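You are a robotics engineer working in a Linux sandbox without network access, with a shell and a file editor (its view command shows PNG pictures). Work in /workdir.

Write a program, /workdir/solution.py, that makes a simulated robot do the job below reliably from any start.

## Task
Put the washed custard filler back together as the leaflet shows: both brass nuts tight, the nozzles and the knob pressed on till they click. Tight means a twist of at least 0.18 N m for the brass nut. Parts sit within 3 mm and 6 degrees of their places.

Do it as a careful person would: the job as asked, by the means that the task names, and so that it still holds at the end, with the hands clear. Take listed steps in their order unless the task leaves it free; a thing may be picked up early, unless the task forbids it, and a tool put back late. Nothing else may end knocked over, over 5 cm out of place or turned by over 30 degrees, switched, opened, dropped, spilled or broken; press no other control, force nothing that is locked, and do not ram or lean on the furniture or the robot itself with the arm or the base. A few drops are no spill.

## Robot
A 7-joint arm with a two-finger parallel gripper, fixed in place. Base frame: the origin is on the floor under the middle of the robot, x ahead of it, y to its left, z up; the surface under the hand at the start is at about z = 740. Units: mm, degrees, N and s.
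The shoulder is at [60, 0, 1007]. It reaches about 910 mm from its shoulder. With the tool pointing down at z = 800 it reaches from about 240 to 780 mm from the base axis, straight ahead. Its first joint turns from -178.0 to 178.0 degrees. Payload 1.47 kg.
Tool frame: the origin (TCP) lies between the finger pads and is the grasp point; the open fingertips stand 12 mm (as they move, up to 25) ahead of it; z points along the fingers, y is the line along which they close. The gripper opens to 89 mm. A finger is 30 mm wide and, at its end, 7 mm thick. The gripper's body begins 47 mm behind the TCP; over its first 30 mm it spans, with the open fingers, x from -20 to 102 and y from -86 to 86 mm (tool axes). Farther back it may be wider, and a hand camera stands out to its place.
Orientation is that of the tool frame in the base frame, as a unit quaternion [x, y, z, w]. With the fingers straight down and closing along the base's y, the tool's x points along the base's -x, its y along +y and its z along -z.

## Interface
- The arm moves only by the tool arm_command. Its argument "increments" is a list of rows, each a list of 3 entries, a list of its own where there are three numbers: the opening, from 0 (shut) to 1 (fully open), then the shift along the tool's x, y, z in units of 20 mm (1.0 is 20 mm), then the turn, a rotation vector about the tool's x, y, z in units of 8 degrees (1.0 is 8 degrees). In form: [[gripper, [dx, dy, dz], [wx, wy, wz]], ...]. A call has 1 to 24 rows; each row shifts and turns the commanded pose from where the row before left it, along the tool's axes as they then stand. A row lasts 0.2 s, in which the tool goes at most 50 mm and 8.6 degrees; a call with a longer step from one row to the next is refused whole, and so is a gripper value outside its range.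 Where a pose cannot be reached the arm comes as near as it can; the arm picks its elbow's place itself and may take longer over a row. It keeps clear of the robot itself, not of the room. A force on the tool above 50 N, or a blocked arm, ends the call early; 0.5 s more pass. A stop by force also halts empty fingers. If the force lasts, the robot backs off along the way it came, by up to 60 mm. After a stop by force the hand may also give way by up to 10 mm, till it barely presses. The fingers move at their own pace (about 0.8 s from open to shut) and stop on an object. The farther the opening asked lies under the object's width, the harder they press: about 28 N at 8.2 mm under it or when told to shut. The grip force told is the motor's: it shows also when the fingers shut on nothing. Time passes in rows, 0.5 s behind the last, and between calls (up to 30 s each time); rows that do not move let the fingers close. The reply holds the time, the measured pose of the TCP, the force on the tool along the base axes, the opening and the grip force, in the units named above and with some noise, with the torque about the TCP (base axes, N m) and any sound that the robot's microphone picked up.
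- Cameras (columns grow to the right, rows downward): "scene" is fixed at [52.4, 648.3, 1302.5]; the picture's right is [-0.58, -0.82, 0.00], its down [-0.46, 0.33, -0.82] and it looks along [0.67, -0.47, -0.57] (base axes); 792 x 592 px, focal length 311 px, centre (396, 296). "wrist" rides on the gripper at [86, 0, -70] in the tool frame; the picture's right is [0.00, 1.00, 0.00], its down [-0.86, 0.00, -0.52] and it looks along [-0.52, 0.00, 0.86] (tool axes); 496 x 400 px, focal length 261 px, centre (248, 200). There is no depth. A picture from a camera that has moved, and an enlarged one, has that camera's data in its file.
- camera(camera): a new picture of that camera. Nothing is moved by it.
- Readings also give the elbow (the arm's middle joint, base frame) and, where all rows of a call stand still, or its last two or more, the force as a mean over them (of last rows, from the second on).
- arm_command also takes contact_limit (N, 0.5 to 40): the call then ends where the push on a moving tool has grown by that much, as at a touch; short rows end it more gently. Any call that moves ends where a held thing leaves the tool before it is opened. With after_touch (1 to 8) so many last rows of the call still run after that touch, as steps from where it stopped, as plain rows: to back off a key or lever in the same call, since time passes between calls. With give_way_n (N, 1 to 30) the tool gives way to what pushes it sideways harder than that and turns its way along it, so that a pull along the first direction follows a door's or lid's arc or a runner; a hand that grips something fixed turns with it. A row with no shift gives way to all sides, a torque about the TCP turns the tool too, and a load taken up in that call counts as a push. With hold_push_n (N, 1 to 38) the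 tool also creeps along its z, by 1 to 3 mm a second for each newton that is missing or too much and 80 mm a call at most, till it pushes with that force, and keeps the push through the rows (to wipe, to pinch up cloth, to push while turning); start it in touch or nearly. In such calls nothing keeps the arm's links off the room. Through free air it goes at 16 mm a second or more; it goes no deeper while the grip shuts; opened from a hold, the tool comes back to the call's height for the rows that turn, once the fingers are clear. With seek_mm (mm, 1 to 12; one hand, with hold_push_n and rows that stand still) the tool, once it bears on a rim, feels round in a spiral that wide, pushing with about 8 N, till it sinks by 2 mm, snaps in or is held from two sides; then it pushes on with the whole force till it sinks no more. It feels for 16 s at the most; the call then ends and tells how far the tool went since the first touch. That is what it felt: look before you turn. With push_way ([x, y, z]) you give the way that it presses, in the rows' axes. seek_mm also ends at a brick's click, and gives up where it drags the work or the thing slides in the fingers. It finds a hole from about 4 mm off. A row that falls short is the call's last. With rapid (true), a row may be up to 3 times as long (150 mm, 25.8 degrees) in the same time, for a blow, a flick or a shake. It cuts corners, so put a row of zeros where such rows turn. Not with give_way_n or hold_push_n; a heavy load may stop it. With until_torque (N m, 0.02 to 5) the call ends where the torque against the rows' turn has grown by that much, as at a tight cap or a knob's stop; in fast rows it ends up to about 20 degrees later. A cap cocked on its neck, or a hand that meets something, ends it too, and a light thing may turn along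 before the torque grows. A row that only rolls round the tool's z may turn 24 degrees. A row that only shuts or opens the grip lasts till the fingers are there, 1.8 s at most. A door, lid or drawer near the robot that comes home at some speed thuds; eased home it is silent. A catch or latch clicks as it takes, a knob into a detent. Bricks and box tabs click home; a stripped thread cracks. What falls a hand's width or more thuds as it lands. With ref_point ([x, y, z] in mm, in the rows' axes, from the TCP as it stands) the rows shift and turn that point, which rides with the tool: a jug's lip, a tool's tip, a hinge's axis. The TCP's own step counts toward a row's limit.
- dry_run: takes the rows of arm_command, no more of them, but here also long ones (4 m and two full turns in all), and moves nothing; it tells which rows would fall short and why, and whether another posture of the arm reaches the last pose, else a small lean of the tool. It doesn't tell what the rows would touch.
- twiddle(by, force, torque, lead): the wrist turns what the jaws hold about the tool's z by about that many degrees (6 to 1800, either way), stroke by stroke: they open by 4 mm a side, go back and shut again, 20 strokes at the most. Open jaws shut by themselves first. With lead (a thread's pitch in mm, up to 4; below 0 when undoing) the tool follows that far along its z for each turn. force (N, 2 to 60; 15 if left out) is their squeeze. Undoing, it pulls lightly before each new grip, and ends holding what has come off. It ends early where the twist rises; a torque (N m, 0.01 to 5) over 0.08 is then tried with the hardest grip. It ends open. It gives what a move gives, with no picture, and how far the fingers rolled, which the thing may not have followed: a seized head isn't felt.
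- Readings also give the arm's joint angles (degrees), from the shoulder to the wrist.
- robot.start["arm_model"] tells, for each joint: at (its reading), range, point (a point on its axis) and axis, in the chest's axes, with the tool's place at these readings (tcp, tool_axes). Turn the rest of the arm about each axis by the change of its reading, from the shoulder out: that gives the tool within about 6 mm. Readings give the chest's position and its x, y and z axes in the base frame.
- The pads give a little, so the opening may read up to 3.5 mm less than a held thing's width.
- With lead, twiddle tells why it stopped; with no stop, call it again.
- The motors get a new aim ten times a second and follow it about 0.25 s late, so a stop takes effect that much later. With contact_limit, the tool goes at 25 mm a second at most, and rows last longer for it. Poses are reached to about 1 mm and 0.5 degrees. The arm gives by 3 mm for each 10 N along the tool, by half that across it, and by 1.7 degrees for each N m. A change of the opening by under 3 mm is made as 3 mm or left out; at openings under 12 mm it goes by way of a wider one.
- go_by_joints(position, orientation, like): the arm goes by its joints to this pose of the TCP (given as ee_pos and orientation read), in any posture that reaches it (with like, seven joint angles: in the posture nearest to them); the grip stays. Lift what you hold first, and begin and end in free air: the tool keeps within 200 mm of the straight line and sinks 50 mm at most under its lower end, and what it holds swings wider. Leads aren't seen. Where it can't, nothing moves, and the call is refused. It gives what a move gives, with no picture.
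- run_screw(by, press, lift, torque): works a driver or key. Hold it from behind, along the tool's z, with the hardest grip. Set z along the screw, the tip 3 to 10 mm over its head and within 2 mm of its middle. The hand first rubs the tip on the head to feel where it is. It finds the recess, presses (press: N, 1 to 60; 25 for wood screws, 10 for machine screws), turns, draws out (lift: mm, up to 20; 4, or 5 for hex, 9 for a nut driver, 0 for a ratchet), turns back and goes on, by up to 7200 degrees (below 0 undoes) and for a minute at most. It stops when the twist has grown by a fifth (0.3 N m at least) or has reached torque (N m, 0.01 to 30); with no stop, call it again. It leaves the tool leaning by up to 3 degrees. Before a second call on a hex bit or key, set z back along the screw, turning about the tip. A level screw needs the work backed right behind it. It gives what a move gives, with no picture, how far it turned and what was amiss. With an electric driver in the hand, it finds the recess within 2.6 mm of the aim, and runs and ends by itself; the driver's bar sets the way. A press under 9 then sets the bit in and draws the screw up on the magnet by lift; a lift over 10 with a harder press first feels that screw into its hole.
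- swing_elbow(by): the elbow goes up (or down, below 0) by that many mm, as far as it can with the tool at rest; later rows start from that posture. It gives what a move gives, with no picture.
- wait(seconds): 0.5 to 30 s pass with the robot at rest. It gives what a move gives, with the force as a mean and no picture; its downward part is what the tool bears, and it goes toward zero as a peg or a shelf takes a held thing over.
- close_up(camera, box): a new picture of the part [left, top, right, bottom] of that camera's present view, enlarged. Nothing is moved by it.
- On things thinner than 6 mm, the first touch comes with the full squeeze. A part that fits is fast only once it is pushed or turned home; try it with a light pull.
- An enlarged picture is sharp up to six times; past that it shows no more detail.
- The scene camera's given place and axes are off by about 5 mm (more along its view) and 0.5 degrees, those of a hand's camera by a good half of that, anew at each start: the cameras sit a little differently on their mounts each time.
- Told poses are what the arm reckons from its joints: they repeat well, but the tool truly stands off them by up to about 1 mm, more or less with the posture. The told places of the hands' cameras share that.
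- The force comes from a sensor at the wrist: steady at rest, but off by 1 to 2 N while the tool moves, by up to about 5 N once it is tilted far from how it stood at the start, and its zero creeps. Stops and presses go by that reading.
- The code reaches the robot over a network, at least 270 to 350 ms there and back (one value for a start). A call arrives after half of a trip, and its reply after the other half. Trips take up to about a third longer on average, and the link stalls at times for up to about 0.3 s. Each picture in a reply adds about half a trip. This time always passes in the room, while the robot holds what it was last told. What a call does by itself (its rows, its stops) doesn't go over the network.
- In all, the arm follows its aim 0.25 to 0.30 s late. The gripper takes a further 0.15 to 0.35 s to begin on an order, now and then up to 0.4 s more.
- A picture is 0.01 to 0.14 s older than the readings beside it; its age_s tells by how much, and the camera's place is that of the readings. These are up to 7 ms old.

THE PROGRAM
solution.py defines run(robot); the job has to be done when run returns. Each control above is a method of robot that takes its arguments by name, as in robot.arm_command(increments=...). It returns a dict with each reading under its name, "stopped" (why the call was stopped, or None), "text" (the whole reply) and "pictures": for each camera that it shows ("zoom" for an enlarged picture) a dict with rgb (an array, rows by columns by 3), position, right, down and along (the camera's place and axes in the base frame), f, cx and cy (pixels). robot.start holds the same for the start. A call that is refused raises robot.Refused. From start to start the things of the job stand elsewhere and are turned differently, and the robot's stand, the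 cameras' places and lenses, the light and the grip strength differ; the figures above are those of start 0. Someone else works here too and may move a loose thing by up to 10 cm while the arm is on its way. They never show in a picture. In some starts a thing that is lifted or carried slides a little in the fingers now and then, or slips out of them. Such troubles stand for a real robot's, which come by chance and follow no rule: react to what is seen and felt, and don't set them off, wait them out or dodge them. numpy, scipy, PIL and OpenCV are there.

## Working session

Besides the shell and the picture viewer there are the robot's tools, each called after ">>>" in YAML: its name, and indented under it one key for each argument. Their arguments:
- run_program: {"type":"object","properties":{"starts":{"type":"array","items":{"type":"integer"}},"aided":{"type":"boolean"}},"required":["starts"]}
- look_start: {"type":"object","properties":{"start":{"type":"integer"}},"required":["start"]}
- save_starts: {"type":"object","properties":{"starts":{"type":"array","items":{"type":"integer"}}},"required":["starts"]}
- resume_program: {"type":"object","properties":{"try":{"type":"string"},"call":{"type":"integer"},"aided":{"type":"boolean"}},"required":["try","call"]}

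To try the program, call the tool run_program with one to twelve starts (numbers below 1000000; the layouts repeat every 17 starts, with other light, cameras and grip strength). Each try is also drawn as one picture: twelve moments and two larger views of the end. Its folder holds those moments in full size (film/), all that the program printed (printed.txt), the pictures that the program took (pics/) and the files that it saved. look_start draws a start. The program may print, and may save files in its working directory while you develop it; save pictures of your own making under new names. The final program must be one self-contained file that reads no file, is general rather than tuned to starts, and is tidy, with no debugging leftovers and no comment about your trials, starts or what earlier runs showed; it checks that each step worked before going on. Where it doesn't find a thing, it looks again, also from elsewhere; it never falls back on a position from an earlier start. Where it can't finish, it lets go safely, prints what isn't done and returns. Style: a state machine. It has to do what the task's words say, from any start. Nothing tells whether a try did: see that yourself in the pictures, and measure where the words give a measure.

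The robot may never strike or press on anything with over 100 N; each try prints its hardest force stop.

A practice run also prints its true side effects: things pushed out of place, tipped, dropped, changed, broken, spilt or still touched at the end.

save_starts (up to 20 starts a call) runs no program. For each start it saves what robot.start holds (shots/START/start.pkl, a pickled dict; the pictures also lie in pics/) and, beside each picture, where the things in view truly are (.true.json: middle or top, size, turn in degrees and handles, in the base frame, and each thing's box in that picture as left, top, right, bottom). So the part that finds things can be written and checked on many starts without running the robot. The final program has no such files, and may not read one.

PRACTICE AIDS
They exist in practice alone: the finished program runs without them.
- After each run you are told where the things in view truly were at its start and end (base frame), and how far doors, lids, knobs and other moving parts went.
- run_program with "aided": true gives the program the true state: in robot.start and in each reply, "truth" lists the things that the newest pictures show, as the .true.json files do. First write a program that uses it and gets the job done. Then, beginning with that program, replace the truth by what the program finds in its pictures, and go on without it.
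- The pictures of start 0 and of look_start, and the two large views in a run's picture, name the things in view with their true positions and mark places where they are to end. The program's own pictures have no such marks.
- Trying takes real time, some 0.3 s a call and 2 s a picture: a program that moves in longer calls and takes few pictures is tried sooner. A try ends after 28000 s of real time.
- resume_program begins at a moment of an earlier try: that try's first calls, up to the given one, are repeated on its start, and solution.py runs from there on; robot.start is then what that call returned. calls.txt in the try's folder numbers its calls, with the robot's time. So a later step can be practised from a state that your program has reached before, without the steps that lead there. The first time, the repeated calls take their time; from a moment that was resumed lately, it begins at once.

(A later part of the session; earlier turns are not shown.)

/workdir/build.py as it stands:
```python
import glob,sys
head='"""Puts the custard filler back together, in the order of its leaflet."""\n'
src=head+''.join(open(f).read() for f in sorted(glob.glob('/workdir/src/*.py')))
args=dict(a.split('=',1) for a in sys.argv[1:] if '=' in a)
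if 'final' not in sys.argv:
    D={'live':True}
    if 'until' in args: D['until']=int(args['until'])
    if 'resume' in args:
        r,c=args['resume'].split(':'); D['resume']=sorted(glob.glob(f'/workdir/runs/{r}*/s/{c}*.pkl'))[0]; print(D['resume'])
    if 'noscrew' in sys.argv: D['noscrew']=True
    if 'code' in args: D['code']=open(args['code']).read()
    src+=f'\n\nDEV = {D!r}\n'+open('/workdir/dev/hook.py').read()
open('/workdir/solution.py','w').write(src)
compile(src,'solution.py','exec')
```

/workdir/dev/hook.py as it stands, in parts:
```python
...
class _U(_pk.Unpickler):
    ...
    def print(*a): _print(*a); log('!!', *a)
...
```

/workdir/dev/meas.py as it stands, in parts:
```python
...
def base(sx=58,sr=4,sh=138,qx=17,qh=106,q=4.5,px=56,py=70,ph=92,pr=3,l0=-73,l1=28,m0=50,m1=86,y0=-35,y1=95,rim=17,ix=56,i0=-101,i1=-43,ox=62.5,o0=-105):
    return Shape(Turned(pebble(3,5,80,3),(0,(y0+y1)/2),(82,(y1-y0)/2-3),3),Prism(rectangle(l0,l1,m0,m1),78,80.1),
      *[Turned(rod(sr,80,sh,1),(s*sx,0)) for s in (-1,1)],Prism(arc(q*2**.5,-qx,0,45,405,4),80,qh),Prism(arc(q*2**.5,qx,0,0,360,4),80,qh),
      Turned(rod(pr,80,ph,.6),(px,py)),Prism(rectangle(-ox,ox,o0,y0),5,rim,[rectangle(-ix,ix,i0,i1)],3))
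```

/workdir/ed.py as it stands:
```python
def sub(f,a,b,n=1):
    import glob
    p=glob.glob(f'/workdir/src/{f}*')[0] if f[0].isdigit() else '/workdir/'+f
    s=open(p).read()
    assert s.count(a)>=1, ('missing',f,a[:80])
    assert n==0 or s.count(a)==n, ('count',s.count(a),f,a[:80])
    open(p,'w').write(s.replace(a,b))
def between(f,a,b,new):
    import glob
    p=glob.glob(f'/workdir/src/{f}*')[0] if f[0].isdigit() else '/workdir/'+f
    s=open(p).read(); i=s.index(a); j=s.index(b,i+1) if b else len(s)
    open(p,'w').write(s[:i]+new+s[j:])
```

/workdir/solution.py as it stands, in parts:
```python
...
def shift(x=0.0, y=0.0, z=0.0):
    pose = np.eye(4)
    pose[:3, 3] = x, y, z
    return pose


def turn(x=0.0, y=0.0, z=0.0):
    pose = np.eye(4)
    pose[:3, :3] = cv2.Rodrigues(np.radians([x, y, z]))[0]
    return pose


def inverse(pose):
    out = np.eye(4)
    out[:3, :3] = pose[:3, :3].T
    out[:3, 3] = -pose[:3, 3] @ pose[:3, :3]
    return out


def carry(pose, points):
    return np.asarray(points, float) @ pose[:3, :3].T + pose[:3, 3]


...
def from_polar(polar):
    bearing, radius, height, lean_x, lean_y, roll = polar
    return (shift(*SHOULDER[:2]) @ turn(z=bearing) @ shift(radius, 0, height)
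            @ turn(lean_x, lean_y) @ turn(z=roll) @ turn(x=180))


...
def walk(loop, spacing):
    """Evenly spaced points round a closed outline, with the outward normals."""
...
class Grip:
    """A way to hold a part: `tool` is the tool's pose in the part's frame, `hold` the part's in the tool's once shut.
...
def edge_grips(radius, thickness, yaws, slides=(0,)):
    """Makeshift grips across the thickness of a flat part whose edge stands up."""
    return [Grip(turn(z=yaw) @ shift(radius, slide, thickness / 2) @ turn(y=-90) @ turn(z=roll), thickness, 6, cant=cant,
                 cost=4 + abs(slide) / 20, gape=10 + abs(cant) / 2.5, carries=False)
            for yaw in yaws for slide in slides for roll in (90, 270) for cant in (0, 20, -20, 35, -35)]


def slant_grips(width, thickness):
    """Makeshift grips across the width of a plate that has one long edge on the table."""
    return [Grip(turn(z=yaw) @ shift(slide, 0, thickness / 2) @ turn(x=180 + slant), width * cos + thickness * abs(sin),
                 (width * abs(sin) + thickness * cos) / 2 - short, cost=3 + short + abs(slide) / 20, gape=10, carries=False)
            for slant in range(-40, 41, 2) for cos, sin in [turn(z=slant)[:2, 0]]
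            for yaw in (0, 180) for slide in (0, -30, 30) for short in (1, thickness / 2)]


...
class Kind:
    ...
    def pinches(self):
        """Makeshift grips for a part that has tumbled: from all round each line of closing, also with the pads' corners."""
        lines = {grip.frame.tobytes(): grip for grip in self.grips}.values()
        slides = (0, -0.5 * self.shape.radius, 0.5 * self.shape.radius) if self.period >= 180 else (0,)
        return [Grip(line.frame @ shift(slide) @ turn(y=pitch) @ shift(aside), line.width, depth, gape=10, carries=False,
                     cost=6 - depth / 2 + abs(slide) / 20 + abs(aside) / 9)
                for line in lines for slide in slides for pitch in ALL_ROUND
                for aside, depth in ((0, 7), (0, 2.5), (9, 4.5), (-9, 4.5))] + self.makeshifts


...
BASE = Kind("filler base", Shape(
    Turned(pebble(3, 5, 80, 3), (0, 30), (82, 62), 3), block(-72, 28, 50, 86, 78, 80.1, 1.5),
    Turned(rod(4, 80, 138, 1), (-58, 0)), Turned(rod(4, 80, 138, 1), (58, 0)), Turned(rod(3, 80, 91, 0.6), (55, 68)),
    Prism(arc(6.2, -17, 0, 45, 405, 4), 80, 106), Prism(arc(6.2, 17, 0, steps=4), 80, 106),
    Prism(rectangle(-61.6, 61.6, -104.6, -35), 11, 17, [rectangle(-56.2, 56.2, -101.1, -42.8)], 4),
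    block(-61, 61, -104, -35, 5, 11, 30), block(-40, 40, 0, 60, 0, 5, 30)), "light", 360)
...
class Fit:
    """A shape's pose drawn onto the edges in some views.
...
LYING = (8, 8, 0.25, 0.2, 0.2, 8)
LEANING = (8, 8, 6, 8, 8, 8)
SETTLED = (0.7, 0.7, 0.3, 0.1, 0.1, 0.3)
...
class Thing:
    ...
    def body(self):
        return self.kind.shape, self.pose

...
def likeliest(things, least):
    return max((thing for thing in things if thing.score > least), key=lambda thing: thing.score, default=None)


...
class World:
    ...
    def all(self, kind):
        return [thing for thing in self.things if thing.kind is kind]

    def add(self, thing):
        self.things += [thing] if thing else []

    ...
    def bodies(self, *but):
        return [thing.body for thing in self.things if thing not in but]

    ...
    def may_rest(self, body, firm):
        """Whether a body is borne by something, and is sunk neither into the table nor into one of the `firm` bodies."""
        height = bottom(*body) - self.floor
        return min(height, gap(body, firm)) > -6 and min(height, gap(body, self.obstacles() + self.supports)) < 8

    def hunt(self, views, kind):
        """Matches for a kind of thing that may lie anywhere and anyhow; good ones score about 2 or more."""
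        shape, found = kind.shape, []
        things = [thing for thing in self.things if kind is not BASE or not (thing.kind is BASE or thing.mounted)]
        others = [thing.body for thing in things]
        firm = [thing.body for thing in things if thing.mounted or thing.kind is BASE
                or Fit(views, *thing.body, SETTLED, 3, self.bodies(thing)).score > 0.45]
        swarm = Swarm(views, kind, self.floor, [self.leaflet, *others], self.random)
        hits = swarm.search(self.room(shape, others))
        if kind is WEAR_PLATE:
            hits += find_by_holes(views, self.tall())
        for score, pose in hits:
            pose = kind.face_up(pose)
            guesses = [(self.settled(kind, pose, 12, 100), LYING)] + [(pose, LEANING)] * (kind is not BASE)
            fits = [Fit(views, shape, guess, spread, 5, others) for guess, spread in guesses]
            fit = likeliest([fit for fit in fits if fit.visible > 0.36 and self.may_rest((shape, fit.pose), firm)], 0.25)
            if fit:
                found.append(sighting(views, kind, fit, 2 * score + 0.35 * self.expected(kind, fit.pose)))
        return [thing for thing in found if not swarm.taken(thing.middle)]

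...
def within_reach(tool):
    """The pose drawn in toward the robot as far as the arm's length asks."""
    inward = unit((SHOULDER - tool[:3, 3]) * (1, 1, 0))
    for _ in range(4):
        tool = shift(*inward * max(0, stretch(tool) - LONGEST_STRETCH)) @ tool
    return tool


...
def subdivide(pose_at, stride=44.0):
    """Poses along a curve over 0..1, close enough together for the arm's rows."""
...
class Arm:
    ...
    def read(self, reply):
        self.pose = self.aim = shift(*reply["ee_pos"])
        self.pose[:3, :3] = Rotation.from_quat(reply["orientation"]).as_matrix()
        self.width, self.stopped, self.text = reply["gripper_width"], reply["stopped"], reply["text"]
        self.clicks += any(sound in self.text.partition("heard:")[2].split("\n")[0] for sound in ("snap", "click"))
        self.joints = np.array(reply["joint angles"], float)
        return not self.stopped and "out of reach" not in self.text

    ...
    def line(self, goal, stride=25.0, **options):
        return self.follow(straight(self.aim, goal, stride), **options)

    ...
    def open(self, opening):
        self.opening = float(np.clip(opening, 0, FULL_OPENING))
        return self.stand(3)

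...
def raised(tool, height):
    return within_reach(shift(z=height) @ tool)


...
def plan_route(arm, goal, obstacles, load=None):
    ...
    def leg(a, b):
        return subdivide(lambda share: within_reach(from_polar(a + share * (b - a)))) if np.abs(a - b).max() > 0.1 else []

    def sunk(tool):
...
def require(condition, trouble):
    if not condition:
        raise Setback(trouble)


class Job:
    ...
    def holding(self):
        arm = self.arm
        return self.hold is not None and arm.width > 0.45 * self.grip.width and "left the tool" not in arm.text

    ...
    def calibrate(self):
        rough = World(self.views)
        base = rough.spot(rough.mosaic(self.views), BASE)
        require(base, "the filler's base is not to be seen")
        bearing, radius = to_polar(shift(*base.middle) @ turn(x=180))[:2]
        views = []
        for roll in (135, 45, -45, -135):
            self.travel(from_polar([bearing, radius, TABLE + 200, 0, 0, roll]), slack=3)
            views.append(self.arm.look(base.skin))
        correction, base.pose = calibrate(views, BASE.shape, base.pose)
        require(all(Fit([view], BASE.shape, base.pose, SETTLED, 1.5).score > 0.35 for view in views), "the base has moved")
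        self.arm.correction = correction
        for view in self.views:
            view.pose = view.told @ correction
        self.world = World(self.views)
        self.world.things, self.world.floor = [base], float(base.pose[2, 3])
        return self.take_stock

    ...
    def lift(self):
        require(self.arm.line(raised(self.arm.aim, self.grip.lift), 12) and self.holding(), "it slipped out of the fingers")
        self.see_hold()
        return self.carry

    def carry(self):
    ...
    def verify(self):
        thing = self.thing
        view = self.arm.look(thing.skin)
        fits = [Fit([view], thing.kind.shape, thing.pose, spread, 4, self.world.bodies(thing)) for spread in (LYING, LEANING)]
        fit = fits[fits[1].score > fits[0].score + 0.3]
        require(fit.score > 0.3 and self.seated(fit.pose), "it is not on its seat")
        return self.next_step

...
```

```bash
cd /workdir && cat src/50_search.py; python3 build.py final; awk 'length>120{print FILENAME": "FNR": "length}' src/*.py; python3 -m pyflakes solution.py 2>&1 | head
```

```text
# ---------------------------------------------------------------- finding things

def grain(tone, noise, blur=0.1):
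    """The direction of the edges in an image as doubled angles, of length near 1 where they stand out."""
    dx, dy = (cv2.Sobel(tone, cv2.CV_32F, *order) / 8 for order in ((1, 0), (0, 1)))
    xx, xy, yy = (cv2.GaussianBlur(np.einsum("ijk,ijk->ij", a, b), (0, 0), blur)
                  for a, b in ((dx, dx), (dx, dy), (dy, dy)))
    return np.stack([xx - yy, 2 * xy]) / (xx + yy + noise ** 2)


def peaks(scores, keep, apart):
    """The rows and the columns of the highest scores that lie so many cells apart."""
    scores, found = scores.copy(), []
    for _ in range(keep):
        row, column = np.unravel_index(scores.argmax(), scores.shape)
        scores[max(0, row - apart):row + apart, max(0, column - apart):column + apart] = -np.inf
        found.append((row, column))
    return tuple(np.transpose(found))


def rummage(view, kind, poses, offsets):
    """Each pose at the offset where it best matches a view, with the best first."""
    field = np.dstack([*grain(view.tone, 4.0, 1.0), view.colour(kind.colour)]) * view.open_area()[..., None]
    found = []
    for pose in poses:
        trace = Trace(view, kind.shape, pose, whole=True)
        trace.edges = spaced(trace.edges, 66)
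        trace.place(pose)
        u, v = trace.across.T
        edges = sample(field, view.project_shifted(trace.points, offsets))
        inner = carry(pose, trace.edges[::3, 0] - 1.2 * (trace.edges[::3, 2] + trace.edges[::3, 3]))
        scores = np.mean(edges[..., 0] * (u * u - v * v) + edges[..., 1] * 2 * u * v, axis=1)
        scores += 0.3 * sample(field, view.project_shifted(inner, offsets))[..., 2].mean(axis=1)
        found.append((scores.max(), shift(*offsets[scores.argmax()]) @ pose))
    return [pose for _, pose in sorted(found, key=lambda hit: -hit[0])]


def spaced(rows, count):
    return rows[np.int32(fractions(count, 1) * len(rows))]


def sphere(count):
    """Directions spread evenly all round."""
    z, angle = 1 - 2 * fractions(count, 1), np.pi * (3 - np.sqrt(5)) * np.arange(count)
    return with_z(np.sqrt(1 - z * z)[:, None] * np.stack([np.cos(angle), np.sin(angle)], axis=1), z)


def jitter(turns, rotvecs):
    return Rotation.from_rotvec(rotvecs).as_matrix() @ turns


SIDES = sphere(120)


@functools.cache
def portraits(shape):
    """What a shape shows to each of the SIDES, and how rich in edges that is.

    A portrait has 64 contour points, 64 points a step along the contour, 32 just inside and 32 just outside."""
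    points, counts = [], []
    for side in SIDES:
        edges, silhouette = shape.contours(shape.middle + 350 * side)
        lines, rim = spaced(edges, 64), edges[silhouette]
        out = unit(np.cross(rim[:, 1], side))
        out *= 2.5 * np.sign(np.sum(out * (rim[:, 2] + rim[:, 3]), axis=1))[:, None]
        bare = ~shape.hides(rim[:, 0] + out - 2 * shape.radius * side, 1e4 * side)
        rim, out = spaced(rim[bare, 0], 32), spaced(out[bare], 32)
        points.append(np.vstack([lines[:, 0], lines[:, 0] + lines[:, 1], rim - out, rim + out]))
        counts.append(len(edges))
    return np.float32(points - shape.middle), np.sqrt(counts / np.mean(counts))


class Swarm:
    """Searches a few views for a thing in any pose: many random poses are rated, and the best ones climb uphill."""

    def __init__(self, views, kind, floor, others, random):
        self.views, self.kind, self.floor, self.random = views, kind, floor, random
        self.hull = kind.shape.skin[np.unique(np.argmax(SIDES @ kind.shape.skin.T, axis=1))] - kind.shape.middle
        self.decoys = [carry(pose, shape.middle) for shape, pose in others if shape is kind.shape or shape.small]
        self.fields = []
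        for view in views:
            fresh = view.open_area()
            colour = view.colour(kind.colour) * (fresh + view.open_area(others)) / 2
            for shape, pose in others:
                for pixel in view.project(carry(pose, Trace(view, shape, pose).edges[:, 0])):
                    cv2.circle(fresh, np.int32(pixel + 0.5).tolist(), 2, 0.3, -1)
            edges = grain(view.tone, 2.5, 1.0) * fresh
            self.fields.append(np.dstack([*edges, colour, colour + 2 * np.hypot(*edges) ** 2]))

    def blurred(self, blur):
        """The fields blurred by so many mm, with the edges kept about as strong."""
        widths = [blur * view.focal / (view.eye[2] - TABLE) for view in self.views]
        return [cv2.GaussianBlur(field, (0, 0), width) * np.float32([max(1, width / 1.6)] * 2 + [1, 1])
                for field, width in zip(self.fields, widths)]

    def rate(self, places, turns, fields):
        scores, (points, richness) = np.zeros(len(places)), portraits(self.kind.shape)
        for view, field in zip(self.views, fields):
            sides = np.argmax(((view.eye - places)[:, None] @ turns)[:, 0] @ SIDES.T, axis=1)
            local = points[sides] @ np.float32(turns.transpose(0, 2, 1) @ view.pose[:3, :3])
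            local += np.float32(carry(inverse(view.pose), places))[:, None]
            pixels = np.float32(view.centre) + local[..., :2] * (view.focal / np.maximum(local[..., 2:], 1))
            u, v = np.moveaxis(pixels[:, 64:128] - pixels[:, :64], 2, 0)
            edges, colours = sample(field, pixels[:, :64]), sample(field, pixels[:, 128:])[..., 2]
            normals = np.stack([v * v - u * u, -2 * u * v]) / (u * u + v * v + 1e-4)
            agreement = edges[..., 0] * normals[0] + edges[..., 1] * normals[1]
            one_way = np.hypot(*np.mean(agreement * normals, axis=2))
            scores += (agreement.mean(axis=1) - 0.7 * one_way) * richness[sides]
            scores += 0.3 * colours[:, :32].mean(axis=1) - 0.15 * colours[:, 32:].mean(axis=1)
        sunk = np.maximum(self.least_heights(turns) - places[:, 2] - 2, 0)
        return scores / len(self.views) - sunk / 30 - self.taken(places)

    def taken(self, places):
        """Whether a known thing that might pass for the one sought is at these places."""
        return sum(length(places - decoy) < 11 for decoy in self.decoys)

    def least_heights(self, turns):
        return self.floor - (np.float32(turns[:, 2]) @ np.float32(self.hull.T)).min(axis=1)

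    def scatter(self, room, count=100000):
        """Random poses near the points of `room` that show edges or the colour; half of them lie about level."""
        random, room = self.random, room[:len(room) // 50 * 50]
        hints = [sample(field, view.project(room).reshape(50, -1, 2))[..., 3].ravel() + 1e-3
                 for view, field in zip(self.views, self.blurred(self.kind.shape.radius / 3))]
        odds = np.prod(hints, axis=0, dtype=float) ** (3 / len(hints))
        places = random.choice(room, count, p=odds / odds.sum()) + random.normal(0, 3, (count, 3))
        turns = Rotation.from_quat(random.normal(size=(count, 4))).as_matrix()
        level = np.array([(turn(z=yaw) @ rest)[:3, :3] for rest in self.kind.rests for yaw in range(0, 360, 3)])
        turns[::2] = jitter(random.choice(level, count // 2), random.normal(0, 0.2, (count // 2, 3)))
        places[:, 2] = np.maximum(places[:, 2], self.least_heights(turns))
        return places, turns

    def search(self, room):
        """The likeliest poses with the middle near a point of `room`, as (score, pose) with the best first."""
        shape, blur = self.kind.shape, 1 + self.kind.shape.radius / 12
        (places, turns), fields = self.scatter(room), self.blurred(blur)
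        scores = np.hstack([self.rate(*batch, fields) for batch in zip(np.split(places, 80), np.split(turns, 80))])
        for keep, share in ((1000, 1), (600, 0.8), (400, 0.6), (200, 0.45), (100, 0.3), (50, 0.2), (25, 0.15)):
            order = np.argsort(-scores)
            niches = np.round(np.hstack([places / (10 + shape.radius / 3), 2 * turns[:, :, 2]]))[order]
            best = order[np.sort(np.unique(niches, axis=0, return_index=True)[1])[:keep]]
            places, turns, fields = places[best], turns[best], self.blurred(share * blur)
            strides = (share * blur + 0.3) * np.tile(np.linspace(0, 1.4, 12), len(best))[:, None]
            for _ in range(4):
                places = places.repeat(12, axis=0) + self.random.normal(0, strides * (1, 1, 1.5))
                turns = jitter(turns.repeat(12, axis=0), self.random.normal(0, strides * (2, 2, 1) / shape.radius))
                scores = self.rate(places, turns, fields)
                best = scores.reshape(-1, 12).argmax(axis=1) + 12 * np.arange(len(best))
                places, turns, scores = places[best], turns[best], scores[best]
        poses = np.tile(np.eye(4), (len(places), 1, 1))
        poses[:, :3, :3], poses[:, :3, 3] = turns, places - turns @ shape.middle
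        return [(scores[i], poses[i]) for i in np.argsort(-scores)[:10]]


def dark_spots(view):
    """How much each pixel looks like the middle of a small dark hole (0 to 1)."""
    shade = cv2.GaussianBlur(np.log(view.rgb.mean(axis=2) + 8), (0, 0), 2.2)
    xx, xy, yy = (cv2.Sobel(shade, cv2.CV_32F, *order) for order in ((2, 0), (1, 1), (0, 2)))
    hollow = np.maximum((xx + yy) / 2 - 1.2 * np.hypot((xx - yy) / 2, xy), 0) * view.open_area()
    return hollow / (hollow + 0.04)


def find_by_holes(views, others):
    """Matches for the wear plate, as (score, pose), by its four holes: they show even where it mirrors the table."""
    spots = [dark_spots(view) for view in views]
    rays = [with_z(np.transpose(peaks(spot, 70, 5)[::-1]) - view.centre, view.focal) @ view.pose[:3, :3].T
            for view, spot in zip(views, spots)]
    a, b, baseline = unit(rays[0])[:, None], unit(rays[1]), views[1].eye - views[0].eye
    normal = np.cross(a, b)
    points = views[0].eye + a * (np.sum(np.cross(baseline, b) * normal, axis=2) / length(normal) ** 2)[..., None]
    points = points[(np.abs(unit(normal) @ baseline) < 2.5) & (np.abs(points[..., 2] - TABLE - 75) < 85)]
    for shape, pose in others:
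        points = points[shape.distance(carry(inverse(pose), points)) > 0]
    first, last = points[np.array(np.nonzero(np.triu(np.abs(length(points[:, None] - points) - 116) < 5)))]
    found = []
    for middle, along in zip((first + last) / 2, unit(last - first)):
        holes = middle + np.outer((-58, -17, 17, 58), along)[:, None] + lattice(1.5, 1.5)
        shows = [sample(spot, view.project(holes)).max(axis=1) for view, spot in zip(views, spots)]
        found.append((0.8 * np.sort(np.ravel(shows))[:3].mean(), shift(*middle) @ swing((1, 0, 0), along)))
    rolls = [turn(x=roll) @ shift(z=-4) for roll in range(0, 180, 6)]
    return [(score, rummage(views[0], WEAR_PLATE, row @ rolls, lattice(2, 2))[0])
            for score, row in sorted(found, key=lambda hit: -hit[0])[:2] if score > 0.25]


class Template:
    """What a resting thing shows from above at the level that has most of its outline."""

    def __init__(self, kind, rest, cell):
        edges, _ = kind.shape.contours(carry(inverse(rest), 3000 * UP))
        points = carry(rest, edges[:, 0])
        heights = np.unique(np.round(points[:, 2]))
        crowd = [np.sum(np.abs(points[:, 2] - h) < 3) * (1 + h / 100) for h in heights]
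        self.level = heights[np.argmax(crowd)]
        near = np.abs(points[:, 2] - self.level) < 8
        self.points, self.cell = points[near, :2], cell
        tangents = edges[near, 1] @ rest[:3, :3].T
        self.normals = np.arctan2(tangents[:, 1], tangents[:, 0]) + np.pi / 2
        self.half = int(length(self.points).max() / cell) + 5
        axis = np.arange(-self.half, self.half + 1) * cell
        grid = np.stack(np.meshgrid(axis, axis, self.level + np.array([-18, -4, -0.5])), axis=-1)
        inside = (kind.shape.distance(carry(inverse(rest), grid)).min(axis=2) < 0).astype(np.float32)
        around = cv2.dilate(inside, cv2.getStructuringElement(cv2.MORPH_ELLIPSE, (7, 7))) - inside
        self.area = inside / inside.sum() - around / around.sum()

    def kernels(self, yaw):
        spin = cv2.getRotationMatrix2D((self.half, self.half), -yaw, 1)
        columns, rows = np.round(self.points @ spin[:, :2].T / self.cell).astype(int).T + self.half
        kernels = np.zeros((3, *self.area.shape), np.float32)
        for kernel, wave in zip(kernels, (np.cos, np.sin)):
            np.add.at(kernel, (rows, columns), wave(2 * (self.normals + np.radians(yaw))) / len(rows))
        kernels[2] = cv2.warpAffine(self.area, spin, self.area.shape)
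        return kernels


class Mosaic:
    """Views merged into bird's-eye maps of edge direction and colour, in which outlines are searched."""

    def __init__(self, views, frame, half_sizes, cell=2.0, blockers=()):
        self.views, self.frame, self.cell, self.half_sizes = views, frame, cell, np.array(half_sizes)
        x, y = np.meshgrid(*(np.arange(-half, half + 1, cell) for half in half_sizes))
        self.grid = carry(frame, np.stack([x, y, 0 * x], axis=-1))
        self.areas = [view.open_area(blockers) for view in views]
        self.tones = [cv2.GaussianBlur(v.tone, (0, 0), 0.3 * cell * v.focal / (v.eye[2] - TABLE)) for v in views]

    def maps(self, height, colour):
        points = self.grid * (1, 1, 0) + height * UP
        total, weights = np.zeros((3, *points.shape[:2]), np.float32), 1e-6
        for view, area, tone in zip(self.views, self.areas, self.tones):
            pixels = view.project(points).astype(np.float32)
            weight = (sample(area, pixels) > 0.99) * ((view.eye[2] - height) / length(points - view.eye)) ** 6
            total += weight * np.stack([*grain(sample(tone, pixels), 7.0), sample(view.colour(colour), pixels)])
            weights = weights + weight
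        return (total / weights).astype(np.float32)

    def vacant(self, bodies, border):
        """1 outside the footprints of the bodies and inside a border (mm)."""
        mask = np.uint8(np.all(np.abs(carry(inverse(self.frame), self.grid)[..., :2]) < self.half_sizes - border, axis=2))
        for shape, pose in bodies:
            cells = (carry(inverse(self.frame) @ pose, shape.skin)[:, :2] + self.half_sizes) / self.cell
            cv2.fillConvexPoly(mask, cv2.convexHull(cells.astype(np.int32)), 0)
        return cv2.erode(mask, np.ones((5, 5)))

    def search(self, kind, floor=TABLE, taken=(), border=0, yaws=None):
        """The likeliest poses of a kind of thing lying at a height, as (score, pose) with the best first."""
        found = []
        for rest in kind.rests:
            template = Template(kind, rest, self.cell)
            maps = self.maps(floor + template.level, kind.colour)
            best, best_yaw = np.full(maps.shape[1:], -1, np.float32), np.zeros(maps.shape[1:])
            for yaw in yaws or kind.yaws(rest, min(10, np.degrees(2.0 / template.half))):
                score = sum(cv2.filter2D(m, -1, k, borderType=cv2.BORDER_CONSTANT)
                            for m, k in zip(maps, template.kernels(yaw))) / 2
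                best_yaw[score > best] = yaw
                best = np.maximum(best, score)
            best *= self.vacant(taken, border)
            for row, column in zip(*peaks(best, 6, 7)):
                yaw = heading(self.frame[:3, 0]) + best_yaw[row, column]
                found.append((float(best[row, column]), shift(*self.grid[row, column, :2], floor) @ turn(z=yaw) @ rest))
        return sorted(found, key=lambda hit: -hit[0])


src/30_parts.py: 91: 121
src/30_parts.py: 99: 124
src/30_parts.py: 136: 124
src/30_parts.py: 139: 121
src/50_search.py: 237: 122
src/60_world.py: 169: 121
src/60_world.py: 188: 121
src/80_plan.py: 220: 122
src/90_machine.py: 256: 123
src/90_machine.py: 345: 124
src/90_machine.py: 445: 126
python3.13: No module named pyflakes
```

```bash
cd /workdir && export OMP_NUM_THREADS=1 && cat > /tmp/e.py <<'E'
from ed import *
sub('30','''    return [Grip(turn(z=yaw) @ shift(radius, slide, thickness / 2) @ turn(y=-90) @ turn(z=roll), thickness, 6, cant=cant,
                 cost=4 + abs(slide) / 20, gape=10 + abs(cant) / 2.5, carries=False)''',
'''    return [Grip(turn(z=yaw) @ shift(radius, slide, thickness / 2) @ turn(y=-90) @ turn(z=roll), thickness, 6,
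                 cant=cant, cost=4 + abs(slide) / 20, gape=10 + abs(cant) / 2.5, carries=False)''')
sub('30','''    return [Grip(turn(z=yaw) @ shift(slide, 0, thickness / 2) @ turn(x=180 + slant), width * cos + thickness * abs(sin),
                 (width * abs(sin) + thickness * cos) / 2 - short, cost=3 + short + abs(slide) / 20, gape=10, carries=False)''',
'''    return [Grip(turn(z=yaw) @ shift(slide, 0, thickness / 2) @ turn(x=180 + slant),
                 width * cos + thickness * abs(sin), (width * abs(sin) + thickness * cos) / 2 - short,
                 cost=3 + short + abs(slide) / 20, gape=10, carries=False)''')
sub('30','"""Makeshift grips for a part that has tumbled: from all round each line of closing, also with the pads\' corners."""',
 '"""Makeshift grips for a tumbled part: from all round each line of closing, also with the pads\' corners."""')
sub('30','''        return [Grip(line.frame @ shift(slide) @ turn(y=pitch) @ shift(aside), line.width, depth, gape=10, carries=False,
                     cost=6 - depth / 2 + abs(slide) / 20 + abs(aside) / 9)''',
'''        return [Grip(line.frame @ shift(slide) @ turn(y=pitch) @ shift(aside), line.width, depth,
                     cost=6 - depth / 2 + abs(slide) / 20 + abs(aside) / 9, gape=10, carries=False)''')
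sub('50','''        mask = np.uint8(np.all(np.abs(carry(inverse(self.frame), self.grid)[..., :2]) < self.half_sizes - border, axis=2))
''','''        local = carry(inverse(self.frame), self.grid)[..., :2]
        mask = np.uint8(np.all(np.abs(local) < self.half_sizes - border, axis=2))
''')
sub('60','"""Whether a body is borne by something, and is sunk neither into the table nor into one of the `firm` bodies."""','"""Whether a body is borne by something, and is sunk neither into the table nor into a `firm` body."""')
sub('60','''            fit = likeliest([fit for fit in fits if fit.visible > 0.36 and self.may_rest((shape, fit.pose), firm)], 0.25)
''','''            fit = likeliest([f for f in fits if f.visible > 0.36 and self.may_rest((shape, f.pose), firm)], 0.25)
''')
sub('80','''        return subdivide(lambda share: within_reach(from_polar(a + share * (b - a)))) if np.abs(a - b).max() > 0.1 else []
''','''        moves = np.abs(a - b).max() > 0.1
        return subdivide(lambda share: within_reach(from_polar(a + share * (b - a)))) if moves else []
''')
sub('90','''        require(all(Fit([view], BASE.shape, base.pose, SETTLED, 1.5).score > 0.35 for view in views), "the base has moved")
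''','''        require(all(Fit([view], *base.body, SETTLED, 1.5).score > 0.35 for view in views), "the base has moved")
''')
sub('90','''        require(self.arm.line(raised(self.arm.aim, self.grip.lift), 12) and self.holding(), "it slipped out of the fingers")
''','''        lifted = self.arm.line(raised(self.arm.aim, self.grip.lift), 12)
        require(lifted and self.holding(), "it slipped out of the fingers")
''')
sub('90','''        fits = [Fit([view], thing.kind.shape, thing.pose, spread, 4, self.world.bodies(thing)) for spread in (LYING, LEANING)]
''','''        fits = [Fit([view], *thing.body, spread, 4, self.world.bodies(thing)) for spread in (LYING, LEANING)]
''')
sub('build.py','''src=head+''.join(open(f).read() for f in sorted(glob.glob('/workdir/src/*.py')))''','''src=head+'\\n\\n\\n'.join(open(f).read().strip('\\n') for f in sorted(glob.glob('/workdir/src/*.py')))+'\\n\'''')
sub('build.py','''head='"""Puts the custard filler back together, in the order of its leaflet."""\\n\'''','''head=\'\'\'"""Puts the custard filler back together, in the order of its leaflet.

The hand's camera maps the table, and solid models of the parts are fitted to the edges in its pictures. The state
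machine `Job` (at the end of the file) then picks each part, measures how it is held, seats it by feel and checks it.
"""
\'\'\'''')
E
PYTHONPATH=. python3 /tmp/e.py; python3 build.py final; awk 'length>120{print FILENAME": "FNR": "length}' solution.py; wc solution.py; head -12 solution.py
cat > /tmp/unused.py <<'E'
import ast,collections,re
s=open('/workdir/solution.py').read(); t=ast.parse(s)
defs=set(); uses=collections.Counter()
for n in ast.walk(t):
    if isinstance(n,(ast.FunctionDef,ast.ClassDef)): defs.add(n.name)
    if isinstance(n,ast.Name):
        if isinstance(n.ctx,ast.Store): defs.add(n.id)
        else: uses[n.id]+=1
    if isinstance(n,ast.Attribute):
        if isinstance(n.ctx,ast.Store): defs.add(n.attr)
        else: uses[n.attr]+=1
    if isinstance(n,ast.arg): defs.add(n.arg)
print([d for d in defs if not uses[d]])
for f in ast.walk(t):
    if isinstance(f,ast.FunctionDef):
        st={n.id for n in ast.walk(f) if isinstance(n,ast.Name) and isinstance(n.ctx,ast.Store)}|{a.arg for a in f.args.args}
        ld={n.id for n in ast.walk(f) if isinstance(n,ast.Name) and isinstance(n.ctx,ast.Load)}
        if st-ld-{'_','self'}: print(f.name,st-ld)
E
python3 /tmp/unused.py; grep -n "#" solution.py | grep -v -- "-----"
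```

```text
  2153  12705 107076 solution.py
"""Puts the custard filler back together, in the order of its leaflet.

The hand's camera maps the table, and solid models of the parts are fitted to the edges in its pictures. The state
machine `Job` (at the end of the file) then picks each part, measures how it is held, seats it by feel and checks it.
"""
import contextlib
import copy
import functools

import cv2
import numpy as np
from scipy.spatial import cKDTree
['_', 'run', '__init__']
549:# How a part may lodge if it slips over its seat: a thin plate on edge at the studs, the follower aslant in the hopper.
```

```bash
cd /workdir && cp -r src dev/src_031 && cp solution.py dev/solution_031.py && df -h /workdir | tail -1 && du -sh runs
```

```text
/dev/vda        252G   59G   23G  73% /
57G	runs
```

>>> run_program:
  starts: [200,201,202,203,204,205,206,207]

```text
start 200: the program ran to its end; ended at 1060 s after 377 calls; force stops 0; side effects: none; picture: runs/031_start200/film.png
truly, at the start (base frame, mm): custard filler base middle [371.0, 415.0, 809.0], turned -42.0 degrees; wear plate middle [34.0, 592.0, 756.0], turned -37.0 degrees; pump gasket middle [89.0, 664.0, 755.0], turned -37.0 degrees; pump cover middle [106.0, 733.0, 765.0], turned -37.0 degrees; pump housing middle [236.0, 563.0, 752.0], turned -38.0 degrees; lobe rotor middle [213.0, 347.0, 751.0], turned -88.0 degrees; lobe rotor middle [201.0, 440.0, 751.0], turned -52.0 degrees; hopper middle [622.0, 408.0, 800.0], turned 174.0 degrees; follower plate middle [682.0, 216.0, 769.0], turned -68.0 degrees; hopper lid middle [599.0, 25.0, 757.0], turned -144.0 degrees; drip tray middle [533.0, 158.0, 750.0], turned 10.0 degrees; brass nut middle [306.0, 259.0, 747.0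], turned -160.0 degrees; filling nozzle middle [377.0, 193.0, 747.0], turned -57.0 degrees; brass nut middle [35.0, 461.0, 747.0], turned -169.0 degrees; filling nozzle middle [470.0, 244.0, 747.0], turned -45.0 degrees; dose knob middle [445.0, 296.0, 749.0], turned 29.0 degrees
truly, at the end (base frame, mm): custard filler base middle [371.0, 415.0, 809.0], turned -42.0 degrees; wear plate middle [375.0, 418.0, 823.0], turned -42.0 degrees; pump gasket middle [375.0, 419.0, 852.0], turned -42.0 degrees; pump cover middle [374.0, 419.0, 866.0], turned -43.0 degrees; pump housing middle [370.0, 414.0, 838.0], turned -42.0 degrees; hopper middle [374.0, 419.0, 922.0], turned -139.0 degrees; hopper lid middle [375.0, 418.0, 992.0], turned -95.0 degrees; drip tray middle [327.0, 365.0, 761.0], turned 138.0 degrees; brass nut middle [417.0, 379.0, 869.0], turned -156.0 degrees; filling nozzle middle [309.0, 391.0, 838.0], turned -42.0 degrees; brass nut middle [331.0, 457.0, 869.0], turned 147.0 degrees; filling nozzle middle [353.0, 350.0, 838.0], turned -42.0 degrees; dose knob middle [461.0, 432.0, 830.0], turned 112.0 degrees; hopper stand middle [549.0, 315.0, 749.0], turned 135.0 degrees; leaflet middle [382.0, 734.0, 873.0], turned -45.0 degrees
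The custard filler is assembled.

start 201: the program ran to its end; ended at 927 s after 365 calls; force stops 0; side effects: none; picture: runs/031_start201/film.png
truly, at the start (base frame, mm): custard filler base middle [489.0, 54.0, 809.0], turned -93.0 degrees; wear plate middle [401.0, 455.0, 756.0], turned -85.0 degrees; pump gasket middle [491.0, 462.0, 755.0], turned -85.0 degrees; pump cover middle [560.0, 541.0, 761.0], turned 124.0 degrees; pump housing middle [534.0, 262.0, 752.0], turned -90.0 degrees; lobe rotor middle [425.0, 324.0, 751.0], turned -163.0 degrees; lobe rotor middle [435.0, 244.0, 751.0], turned 132.0 degrees; hopper middle [670.0, 7.0, 805.0], turned -94.0 degrees; follower plate middle [606.0, -203.0, 769.0], turned -64.0 degrees; hopper lid middle [422.0, -320.0, 757.0], turned 48.0 degrees; drip tray middle [375.0, -188.0, 750.0], turned -5.0 degrees; brass nut middle [343.0, 319.0, 747.0], turned 88.0 degrees; filling nozzle middle [381.0, -65.0, 747.0], turned -90.0 degrees; brass nut middle [606.0, 230.0, 747.0], turned -83.0 degrees; filling nozzle middle [485.0, -208.0, 747.0], turned -90.0 degrees; dose knob middle [346.0, 76.0, 749.0], turned -64.0 degrees
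truly, at the end (base frame, mm): custard filler base middle [489.0, 54.0, 809.0], turned -93.0 degrees; wear plate middle [493.0, 54.0, 823.0], turned -93.0 degrees; pump gasket middle [493.0, 54.0, 852.0], turned -93.0 degrees; pump cover middle [493.0, 54.0, 866.0], turned 87.0 degrees; pump housing middle [487.0, 55.0, 838.0], turned -93.0 degrees; hopper middle [493.0, 54.0, 922.0], turned -93.0 degrees; hopper lid middle [492.0, 54.0, 992.0], turned 105.0 degrees; drip tray middle [421.0, 56.0, 761.0], turned 87.0 degrees; brass nut middle [496.0, 112.0, 869.0], turned 38.0 degrees; filling nozzle middle [430.0, 87.0, 838.0], turned -93.0 degrees; filling nozzle middle [427.0, 28.0, 838.0], turned -93.0 degrees; dose knob middle [558.0, -5.0, 830.0], turned -19.0 degrees; hopper stand middle [670.0, 7.0, 750.0], turned 86.0 degrees
The custard filler is assembled.

start 202: the program ran to its end; ended at 989 s after 371 calls; force stops 0; side effects: none; picture: runs/031_start202/film.png
truly, at the start (base frame, mm): custard filler base middle [403.0, 303.0, 809.0], turned -43.0 degrees; wear plate middle [65.0, 490.0, 756.0], turned -46.0 degrees; pump gasket middle [130.0, 552.0, 755.0], turned -46.0 degrees; pump cover middle [195.0, 614.0, 765.0], turned -46.0 degrees; pump housing middle [296.0, 465.0, 752.0], turned -47.0 degrees; lobe rotor middle [260.0, 207.0, 751.0], turned -151.0 degrees; lobe rotor middle [213.0, 279.0, 751.0], turned 174.0 degrees; hopper middle [685.0, 310.0, 800.0], turned 133.0 degrees; follower plate middle [780.0, 90.0, 769.0], turned 108.0 degrees; hopper lid middle [616.0, -66.0, 757.0], turned -8.0 degrees; drip tray middle [528.0, 65.0, 750.0], turned 50.0 degrees; brass nut middle [157.0, 317.0, 747.0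], turned 73.0 degrees; filling nozzle middle [450.0, 146.0, 747.0], turned -49.0 degrees; brass nut middle [193.0, 389.0, 747.0], turned 149.0 degrees; filling nozzle middle [446.0, 67.0, 747.0], turned -45.0 degrees; dose knob middle [254.0, 342.0, 749.0], turned -110.0 degrees
truly, at the end (base frame, mm): custard filler base middle [403.0, 303.0, 809.0], turned -43.0 degrees; wear plate middle [405.0, 306.0, 823.0], turned 136.0 degrees; pump gasket middle [406.0, 306.0, 852.0], turned 137.0 degrees; pump cover middle [406.0, 306.0, 866.0], turned -43.0 degrees; pump housing middle [402.0, 301.0, 838.0], turned -43.0 degrees; hopper middle [406.0, 305.0, 922.0], turned 122.0 degrees; hopper lid middle [406.0, 305.0, 992.0], turned 39.0 degrees; drip tray middle [357.0, 253.0, 761.0], turned -43.0 degrees; brass nut middle [448.0, 266.0, 869.0], turned 28.0 degrees; filling nozzle middle [340.0, 279.0, 838.0], turned -43.0 degrees; brass nut middle [363.0, 346.0, 869.0], turned 120.0 degrees; filling nozzle middle [384.0, 238.0, 838.0], turned -43.0 degrees; dose knob middle [492.0, 318.0, 830.0], turned -133.0 degrees; leaflet middle [485.0, 577.0, 873.0], turned -45.0 degrees; hopper stand middle [584.0, 209.0, 749.0], turned 135.0 degrees
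The custard filler is assembled.

start 203: the program ran to its end; ended at 999 s after 404 calls; force stops 0; side effects: none; picture: runs/031_start203/film.png
truly, at the start (base frame, mm): custard filler base middle [337.0, 387.0, 809.0], turned -43.0 degrees; wear plate middle [-30.0, 547.0, 756.0], turned -44.0 degrees; pump gasket middle [33.0, 612.0, 755.0], turned -44.0 degrees; pump cover middle [95.0, 676.0, 765.0], turned -44.0 degrees; pump housing middle [229.0, 555.0, 752.0], turned -33.0 degrees; lobe rotor middle [184.0, 426.0, 751.0], turned 157.0 degrees; lobe rotor middle [106.0, 455.0, 751.0], turned 54.0 degrees; hopper middle [556.0, 411.0, 791.0], turned -22.0 degrees; follower plate middle [569.0, 177.0, 769.0], turned -132.0 degrees; hopper lid middle [536.0, 15.0, 757.0], turned 135.0 degrees; drip tray middle [437.0, 83.0, 750.0], turned 46.0 degrees; brass nut middle [164.0, 349.0, 747.0], turned 35.0 degrees; filling nozzle middle [333.0, 195.0, 747.0], turned -65.0 degrees; brass nut middle [423.0, 229.0, 747.0], turned -29.0 degrees; filling nozzle middle [393.0, 134.0, 747.0], turned -64.0 degrees; dose knob middle [655.0, 270.0, 749.0], turned -82.0 degrees
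truly, at the end (base frame, mm): custard filler base middle [337.0, 387.0, 809.0], turned -43.0 degrees; wear plate middle [340.0, 390.0, 823.0], turned -43.0 degrees; pump gasket middle [340.0, 390.0, 852.0], turned -43.0 degrees; pump cover middle [340.0, 390.0, 866.0], turned -43.0 degrees; pump housing middle [336.0, 386.0, 838.0], turned -43.0 degrees; hopper middle [339.0, 390.0, 922.0], turned -144.0 degrees; hopper lid middle [339.0, 390.0, 992.0], turned -179.0 degrees; drip tray middle [292.0, 337.0, 761.0], turned -43.0 degrees; brass nut middle [298.0, 430.0, 869.0], turned -1.0 degrees; filling nozzle middle [318.0, 322.0, 839.0], turned -43.0 degrees; brass nut middle [382.0, 350.0, 869.0], turned -36.0 degrees; filling nozzle middle [274.0, 364.0, 838.0], turned -43.0 degrees; dose knob middle [427.0, 402.0, 830.0], turned -70.0 degrees; hopper stand middle [497.0, 271.0, 749.0], turned 142.0 degrees; leaflet middle [328.0, 711.0, 873.0], turned -44.0 degrees
pump gasket, carry: stopped in row 1: the held thing left the tool; the commanded pose is now the measured one
pump cover, align: it has shifted
The custard filler is assembled.

start 204: the program ran to its end; ended at 1064 s after 406 calls; force stops 0; side effects: none; picture: runs/031_start204/film.png
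truly, at the start (base frame, mm): custard filler base middle [501.0, 19.0, 809.0], turned -92.0 degrees; wear plate middle [388.0, 401.0, 756.0], turned -93.0 degrees; pump gasket middle [478.0, 396.0, 755.0], turned -93.0 degrees; pump cover middle [568.0, 391.0, 765.0], turned -93.0 degrees; pump housing middle [559.0, 224.0, 752.0], turned -85.0 degrees; lobe rotor middle [361.0, 251.0, 751.0], turned 105.0 degrees; lobe rotor middle [473.0, 197.0, 751.0], turned 168.0 degrees; hopper middle [712.0, -157.0, 800.0], turned 28.0 degrees; follower plate middle [598.0, -330.0, 769.0], turned -77.0 degrees; hopper lid middle [388.0, -374.0, 757.0], turned -37.0 degrees; drip tray middle [428.0, -233.0, 750.0], turned -3.0 degrees; brass nut middle [348.0, 184.0, 747.0], turned 75.0 degrees; filling nozzle middle [356.0, -109.0, 747.0], turned -83.0 degrees; brass nut middle [352.0, 40.0, 747.0], turned 51.0 degrees; filling nozzle middle [363.0, -152.0, 747.0], turned -94.0 degrees; dose knob middle [478.0, -109.0, 749.0], turned 13.0 degrees
truly, at the end (base frame, mm): custard filler base middle [501.0, 19.0, 809.0], turned -92.0 degrees; wear plate middle [505.0, 19.0, 823.0], turned -92.0 degrees; pump gasket middle [505.0, 19.0, 852.0], turned -92.0 degrees; pump cover middle [506.0, 19.0, 866.0], turned -92.0 degrees; pump housing middle [499.0, 19.0, 838.0], turned -92.0 degrees; hopper middle [506.0, 19.0, 922.0], turned 39.0 degrees; hopper lid middle [506.0, 20.0, 992.0], turned 23.0 degrees; drip tray middle [434.0, 20.0, 761.0], turned 88.0 degrees; brass nut middle [507.0, 77.0, 869.0], turned 40.0 degrees; filling nozzle middle [441.0, 51.0, 838.0], turned -91.0 degrees; filling nozzle middle [439.0, -9.0, 838.0], turned -91.0 degrees; dose knob middle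 [571.0, -38.0, 830.0], turned 17.0 degrees; hopper stand middle [561.0, -165.0, 749.0], turned 90.0 degrees
dose knob, pick: it is not where it was
wear plate, carry: stopped in row 16: the held thing left the tool; the commanded pose is now the measured one
hopper lid, align: it has shifted
The custard filler is assembled.

start 205: the program ran to its end; ended at 1013 s after 384 calls; force stops 0; side effects: none; picture: runs/031_start205/film.png
truly, at the start (base frame, mm): custard filler base middle [448.0, 10.0, 809.0], turned -90.0 degrees; wear plate middle [316.0, 381.0, 756.0], turned -88.0 degrees; pump gasket middle [406.0, 383.0, 755.0], turned -88.0 degrees; pump cover middle [515.0, 435.0, 764.0], turned -71.0 degrees; pump housing middle [537.0, 187.0, 752.0], turned -89.0 degrees; lobe rotor middle [302.0, -35.0, 751.0], turned 75.0 degrees; lobe rotor middle [435.0, 205.0, 751.0], turned 151.0 degrees; hopper middle [594.0, -178.0, 800.0], turned -4.0 degrees; follower plate middle [600.0, -337.0, 769.0], turned 21.0 degrees; hopper lid middle [362.0, -346.0, 757.0], turned -88.0 degrees; drip tray middle [353.0, -241.0, 750.0], turned 3.0 degrees; brass nut middle [298.0, 145.0, 747.0], turned -165.0 degrees; filling nozzle middle [375.0, -117.0, 747.0], turned -107.0 degrees; brass nut middle [312.0, 199.0, 747.0], turned -53.0 degrees; filling nozzle middle [468.0, -240.0, 747.0], turned -81.0 degrees; dose knob middle [617.0, -57.0, 749.0], turned 6.0 degrees
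truly, at the end (base frame, mm): custard filler base middle [448.0, 10.0, 809.0], turned -90.0 degrees; wear plate middle [452.0, 10.0, 823.0], turned -90.0 degrees; pump gasket middle [452.0, 10.0, 852.0], turned -90.0 degrees; pump cover middle [452.0, 10.0, 866.0], turned -89.0 degrees; pump housing middle [446.0, 10.0, 838.0], turned -90.0 degrees; hopper middle [451.0, 9.0, 922.0], turned 24.0 degrees; hopper lid middle [451.0, 9.0, 992.0], turned -42.0 degrees; drip tray middle [380.0, 8.0, 761.0], turned 90.0 degrees; brass nut middle [452.0, -48.0, 869.0], turned 133.0 degrees; filling nozzle middle [388.0, 40.0, 838.0], turned -90.0 degrees; brass nut middle [452.0, 68.0, 869.0], turned -78.0 degrees; filling nozzle middle [388.0, -21.0, 838.0], turned -90.0 degrees; dose knob middle [520.0, -45.0, 830.0], turned -26.0 degrees; hopper stand middle [511.0, -165.0, 749.0], turned 90.0 degrees
brass nut, pick: it is not where it was
The custard filler is assembled.

start 206: the program ran to its end; ended at 1149 s after 404 calls; force stops 0; side effects: none; picture: runs/031_start206/film.png
truly, at the start (base frame, mm): custard filler base middle [546.0, -30.0, 809.0], turned -90.0 degrees; wear plate middle [405.0, 330.0, 756.0], turned -94.0 degrees; pump gasket middle [495.0, 323.0, 755.0], turned -94.0 degrees; pump cover middle [594.0, 356.0, 765.0], turned -77.0 degrees; pump housing middle [607.0, 150.0, 752.0], turned -79.0 degrees; lobe rotor middle [426.0, 105.0, 751.0], turned 170.0 degrees; lobe rotor middle [407.0, 165.0, 751.0], turned -92.0 degrees; hopper middle [775.0, -198.0, 800.0], turned -77.0 degrees; follower plate middle [654.0, -391.0, 769.0], turned 58.0 degrees; hopper lid middle [462.0, -424.0, 757.0], turned 92.0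 degrees; drip tray middle [469.0, -311.0, 750.0], turned 8.0 degrees; brass nut middle [409.0, -1.0, 747.0], turned -67.0 degrees; filling nozzle middle [444.0, -154.0, 747.0], turned -86.0 degrees; brass nut middle [488.0, 194.0, 747.0], turned -22.0 degrees; filling nozzle middle [463.0, -223.0, 747.0], turned -73.0 degrees; dose knob middle [396.0, -53.0, 749.0], turned 83.0 degrees
truly, at the end (base frame, mm): custard filler base middle [546.0, -30.0, 809.0], turned -90.0 degrees; wear plate middle [550.0, -30.0, 823.0], turned 90.0 degrees; pump gasket middle [550.0, -30.0, 852.0], turned 90.0 degrees; pump cover middle [550.0, -30.0, 866.0], turned -90.0 degrees; pump housing middle [544.0, -30.0, 838.0], turned -90.0 degrees; hopper middle [551.0, -30.0, 922.0], turned -35.0 degrees; hopper lid middle [550.0, -29.0, 992.0], turned 141.0 degrees; drip tray middle [478.0, -31.0, 761.0], turned -90.0 degrees; brass nut middle [550.0, 28.0, 869.0], turned -82.0 degrees; filling nozzle middle [485.0, -1.0, 839.0], turned -89.0 degrees; brass nut middle [550.0, -88.0, 869.0], turned -85.0 degrees; filling nozzle middle [486.0, -60.0, 839.0], turned -90.0 degrees; dose knob middle [618.0, -85.0, 830.0], turned 27.0 degrees; hopper stand middle [611.0, -215.0, 749.0], turned 90.0 degrees; leaflet middle [770.0, 190.0, 873.0], turned -90.0 degrees
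wear plate, insert: it slipped out of the fingers
brass nut, carry: stopped in row 4: the held thing left the tool; the commanded pose is now the measured one
The custard filler is assembled.

start 207: the program ran to its end; ended at 984 s after 370 calls; force stops 0; side effects: none; picture: runs/031_start207/film.png
truly, at the start (base frame, mm): custard filler base middle [497.0, 303.0, 809.0], turned -44.0 degrees; wear plate middle [117.0, 464.0, 756.0], turned -43.0 degrees; pump gasket middle [179.0, 529.0, 755.0], turned -43.0 degrees; pump cover middle [181.0, 646.0, 761.0], turned 174.0 degrees; pump housing middle [398.0, 479.0, 752.0], turned -53.0 degrees; lobe rotor middle [216.0, 363.0, 751.0], turned -1.0 degrees; lobe rotor middle [333.0, 419.0, 751.0], turned -165.0 degrees; hopper middle [803.0, 267.0, 800.0], turned 164.0 degrees; follower plate middle [844.0, 71.0, 769.0], turned -163.0 degrees; hopper lid middle [682.0, -19.0, 757.0], turned 134.0 degrees; drip tray middle [582.0, 26.0, 750.0], turned 48.0 degrees; brass nut middle [252.0, 296.0, 747.0], turned -19.0 degrees; filling nozzle middle [490.0, 91.0, 747.0], turned -42.0 degrees; brass nut middle [576.0, 176.0, 747.0], turned 158.0 degrees; filling nozzle middle [554.0, 82.0, 747.0], turned -51.0 degrees; dose knob middle [333.0, 219.0, 749.0], turned -14.0 degrees
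truly, at the end (base frame, mm): custard filler base middle [497.0, 303.0, 809.0], turned -44.0 degrees; wear plate middle [499.0, 307.0, 823.0], turned 136.0 degrees; pump gasket middle [499.0, 306.0, 852.0], turned 136.0 degrees; pump cover middle [499.0, 306.0, 866.0], turned 136.0 degrees; pump housing middle [495.0, 301.0, 838.0], turned -44.0 degrees; hopper middle [499.0, 306.0, 922.0], turned -174.0 degrees; hopper lid middle [499.0, 306.0, 992.0], turned 165.0 degrees; drip tray middle [451.0, 254.0, 761.0], turned -44.0 degrees; brass nut middle [458.0, 347.0, 869.0], turned -63.0 degrees; filling nozzle middle [476.0, 238.0, 838.0], turned -44.0 degrees; brass nut middle [541.0, 266.0, 869.0], turned 178.0 degrees; filling nozzle middle [433.0, 280.0, 838.0], turned -44.0 degrees; dose knob middle [586.0, 317.0, 830.0], turned -27.0 degrees; hopper stand middle [655.0, 209.0, 749.0], turned 135.0 degrees
The custard filler is assembled.
```

```bash
cd /workdir && ls runs/031_start201 runs/031_start201/film && grep -n "twiddle" runs/031_start201/calls.txt | cut -c1-260; df -h /workdir | tail -1; du -sh runs/031_start201
```

```text
runs/031_start201:
calls.txt
film
film.png
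pics
printed.txt
solution.py

runs/031_start201/film:
00_0s.png
01_27s.png
02_61s.png
03_117s.png
04_146s.png
05_183s.png
06_228s.png
07_288s.png
08_358s.png
09_573s.png
10_770s.png
11_927s.png
236:236 478.0 s twiddle
237:237 539.5 s twiddle
238:238 573.2 s twiddle
260:260 666.5 s twiddle
261:261 728.4 s twiddle
262:262 763.2 s twiddle
/dev/vda        252G   59G   23G  73% /
38M	runs/031_start201
```

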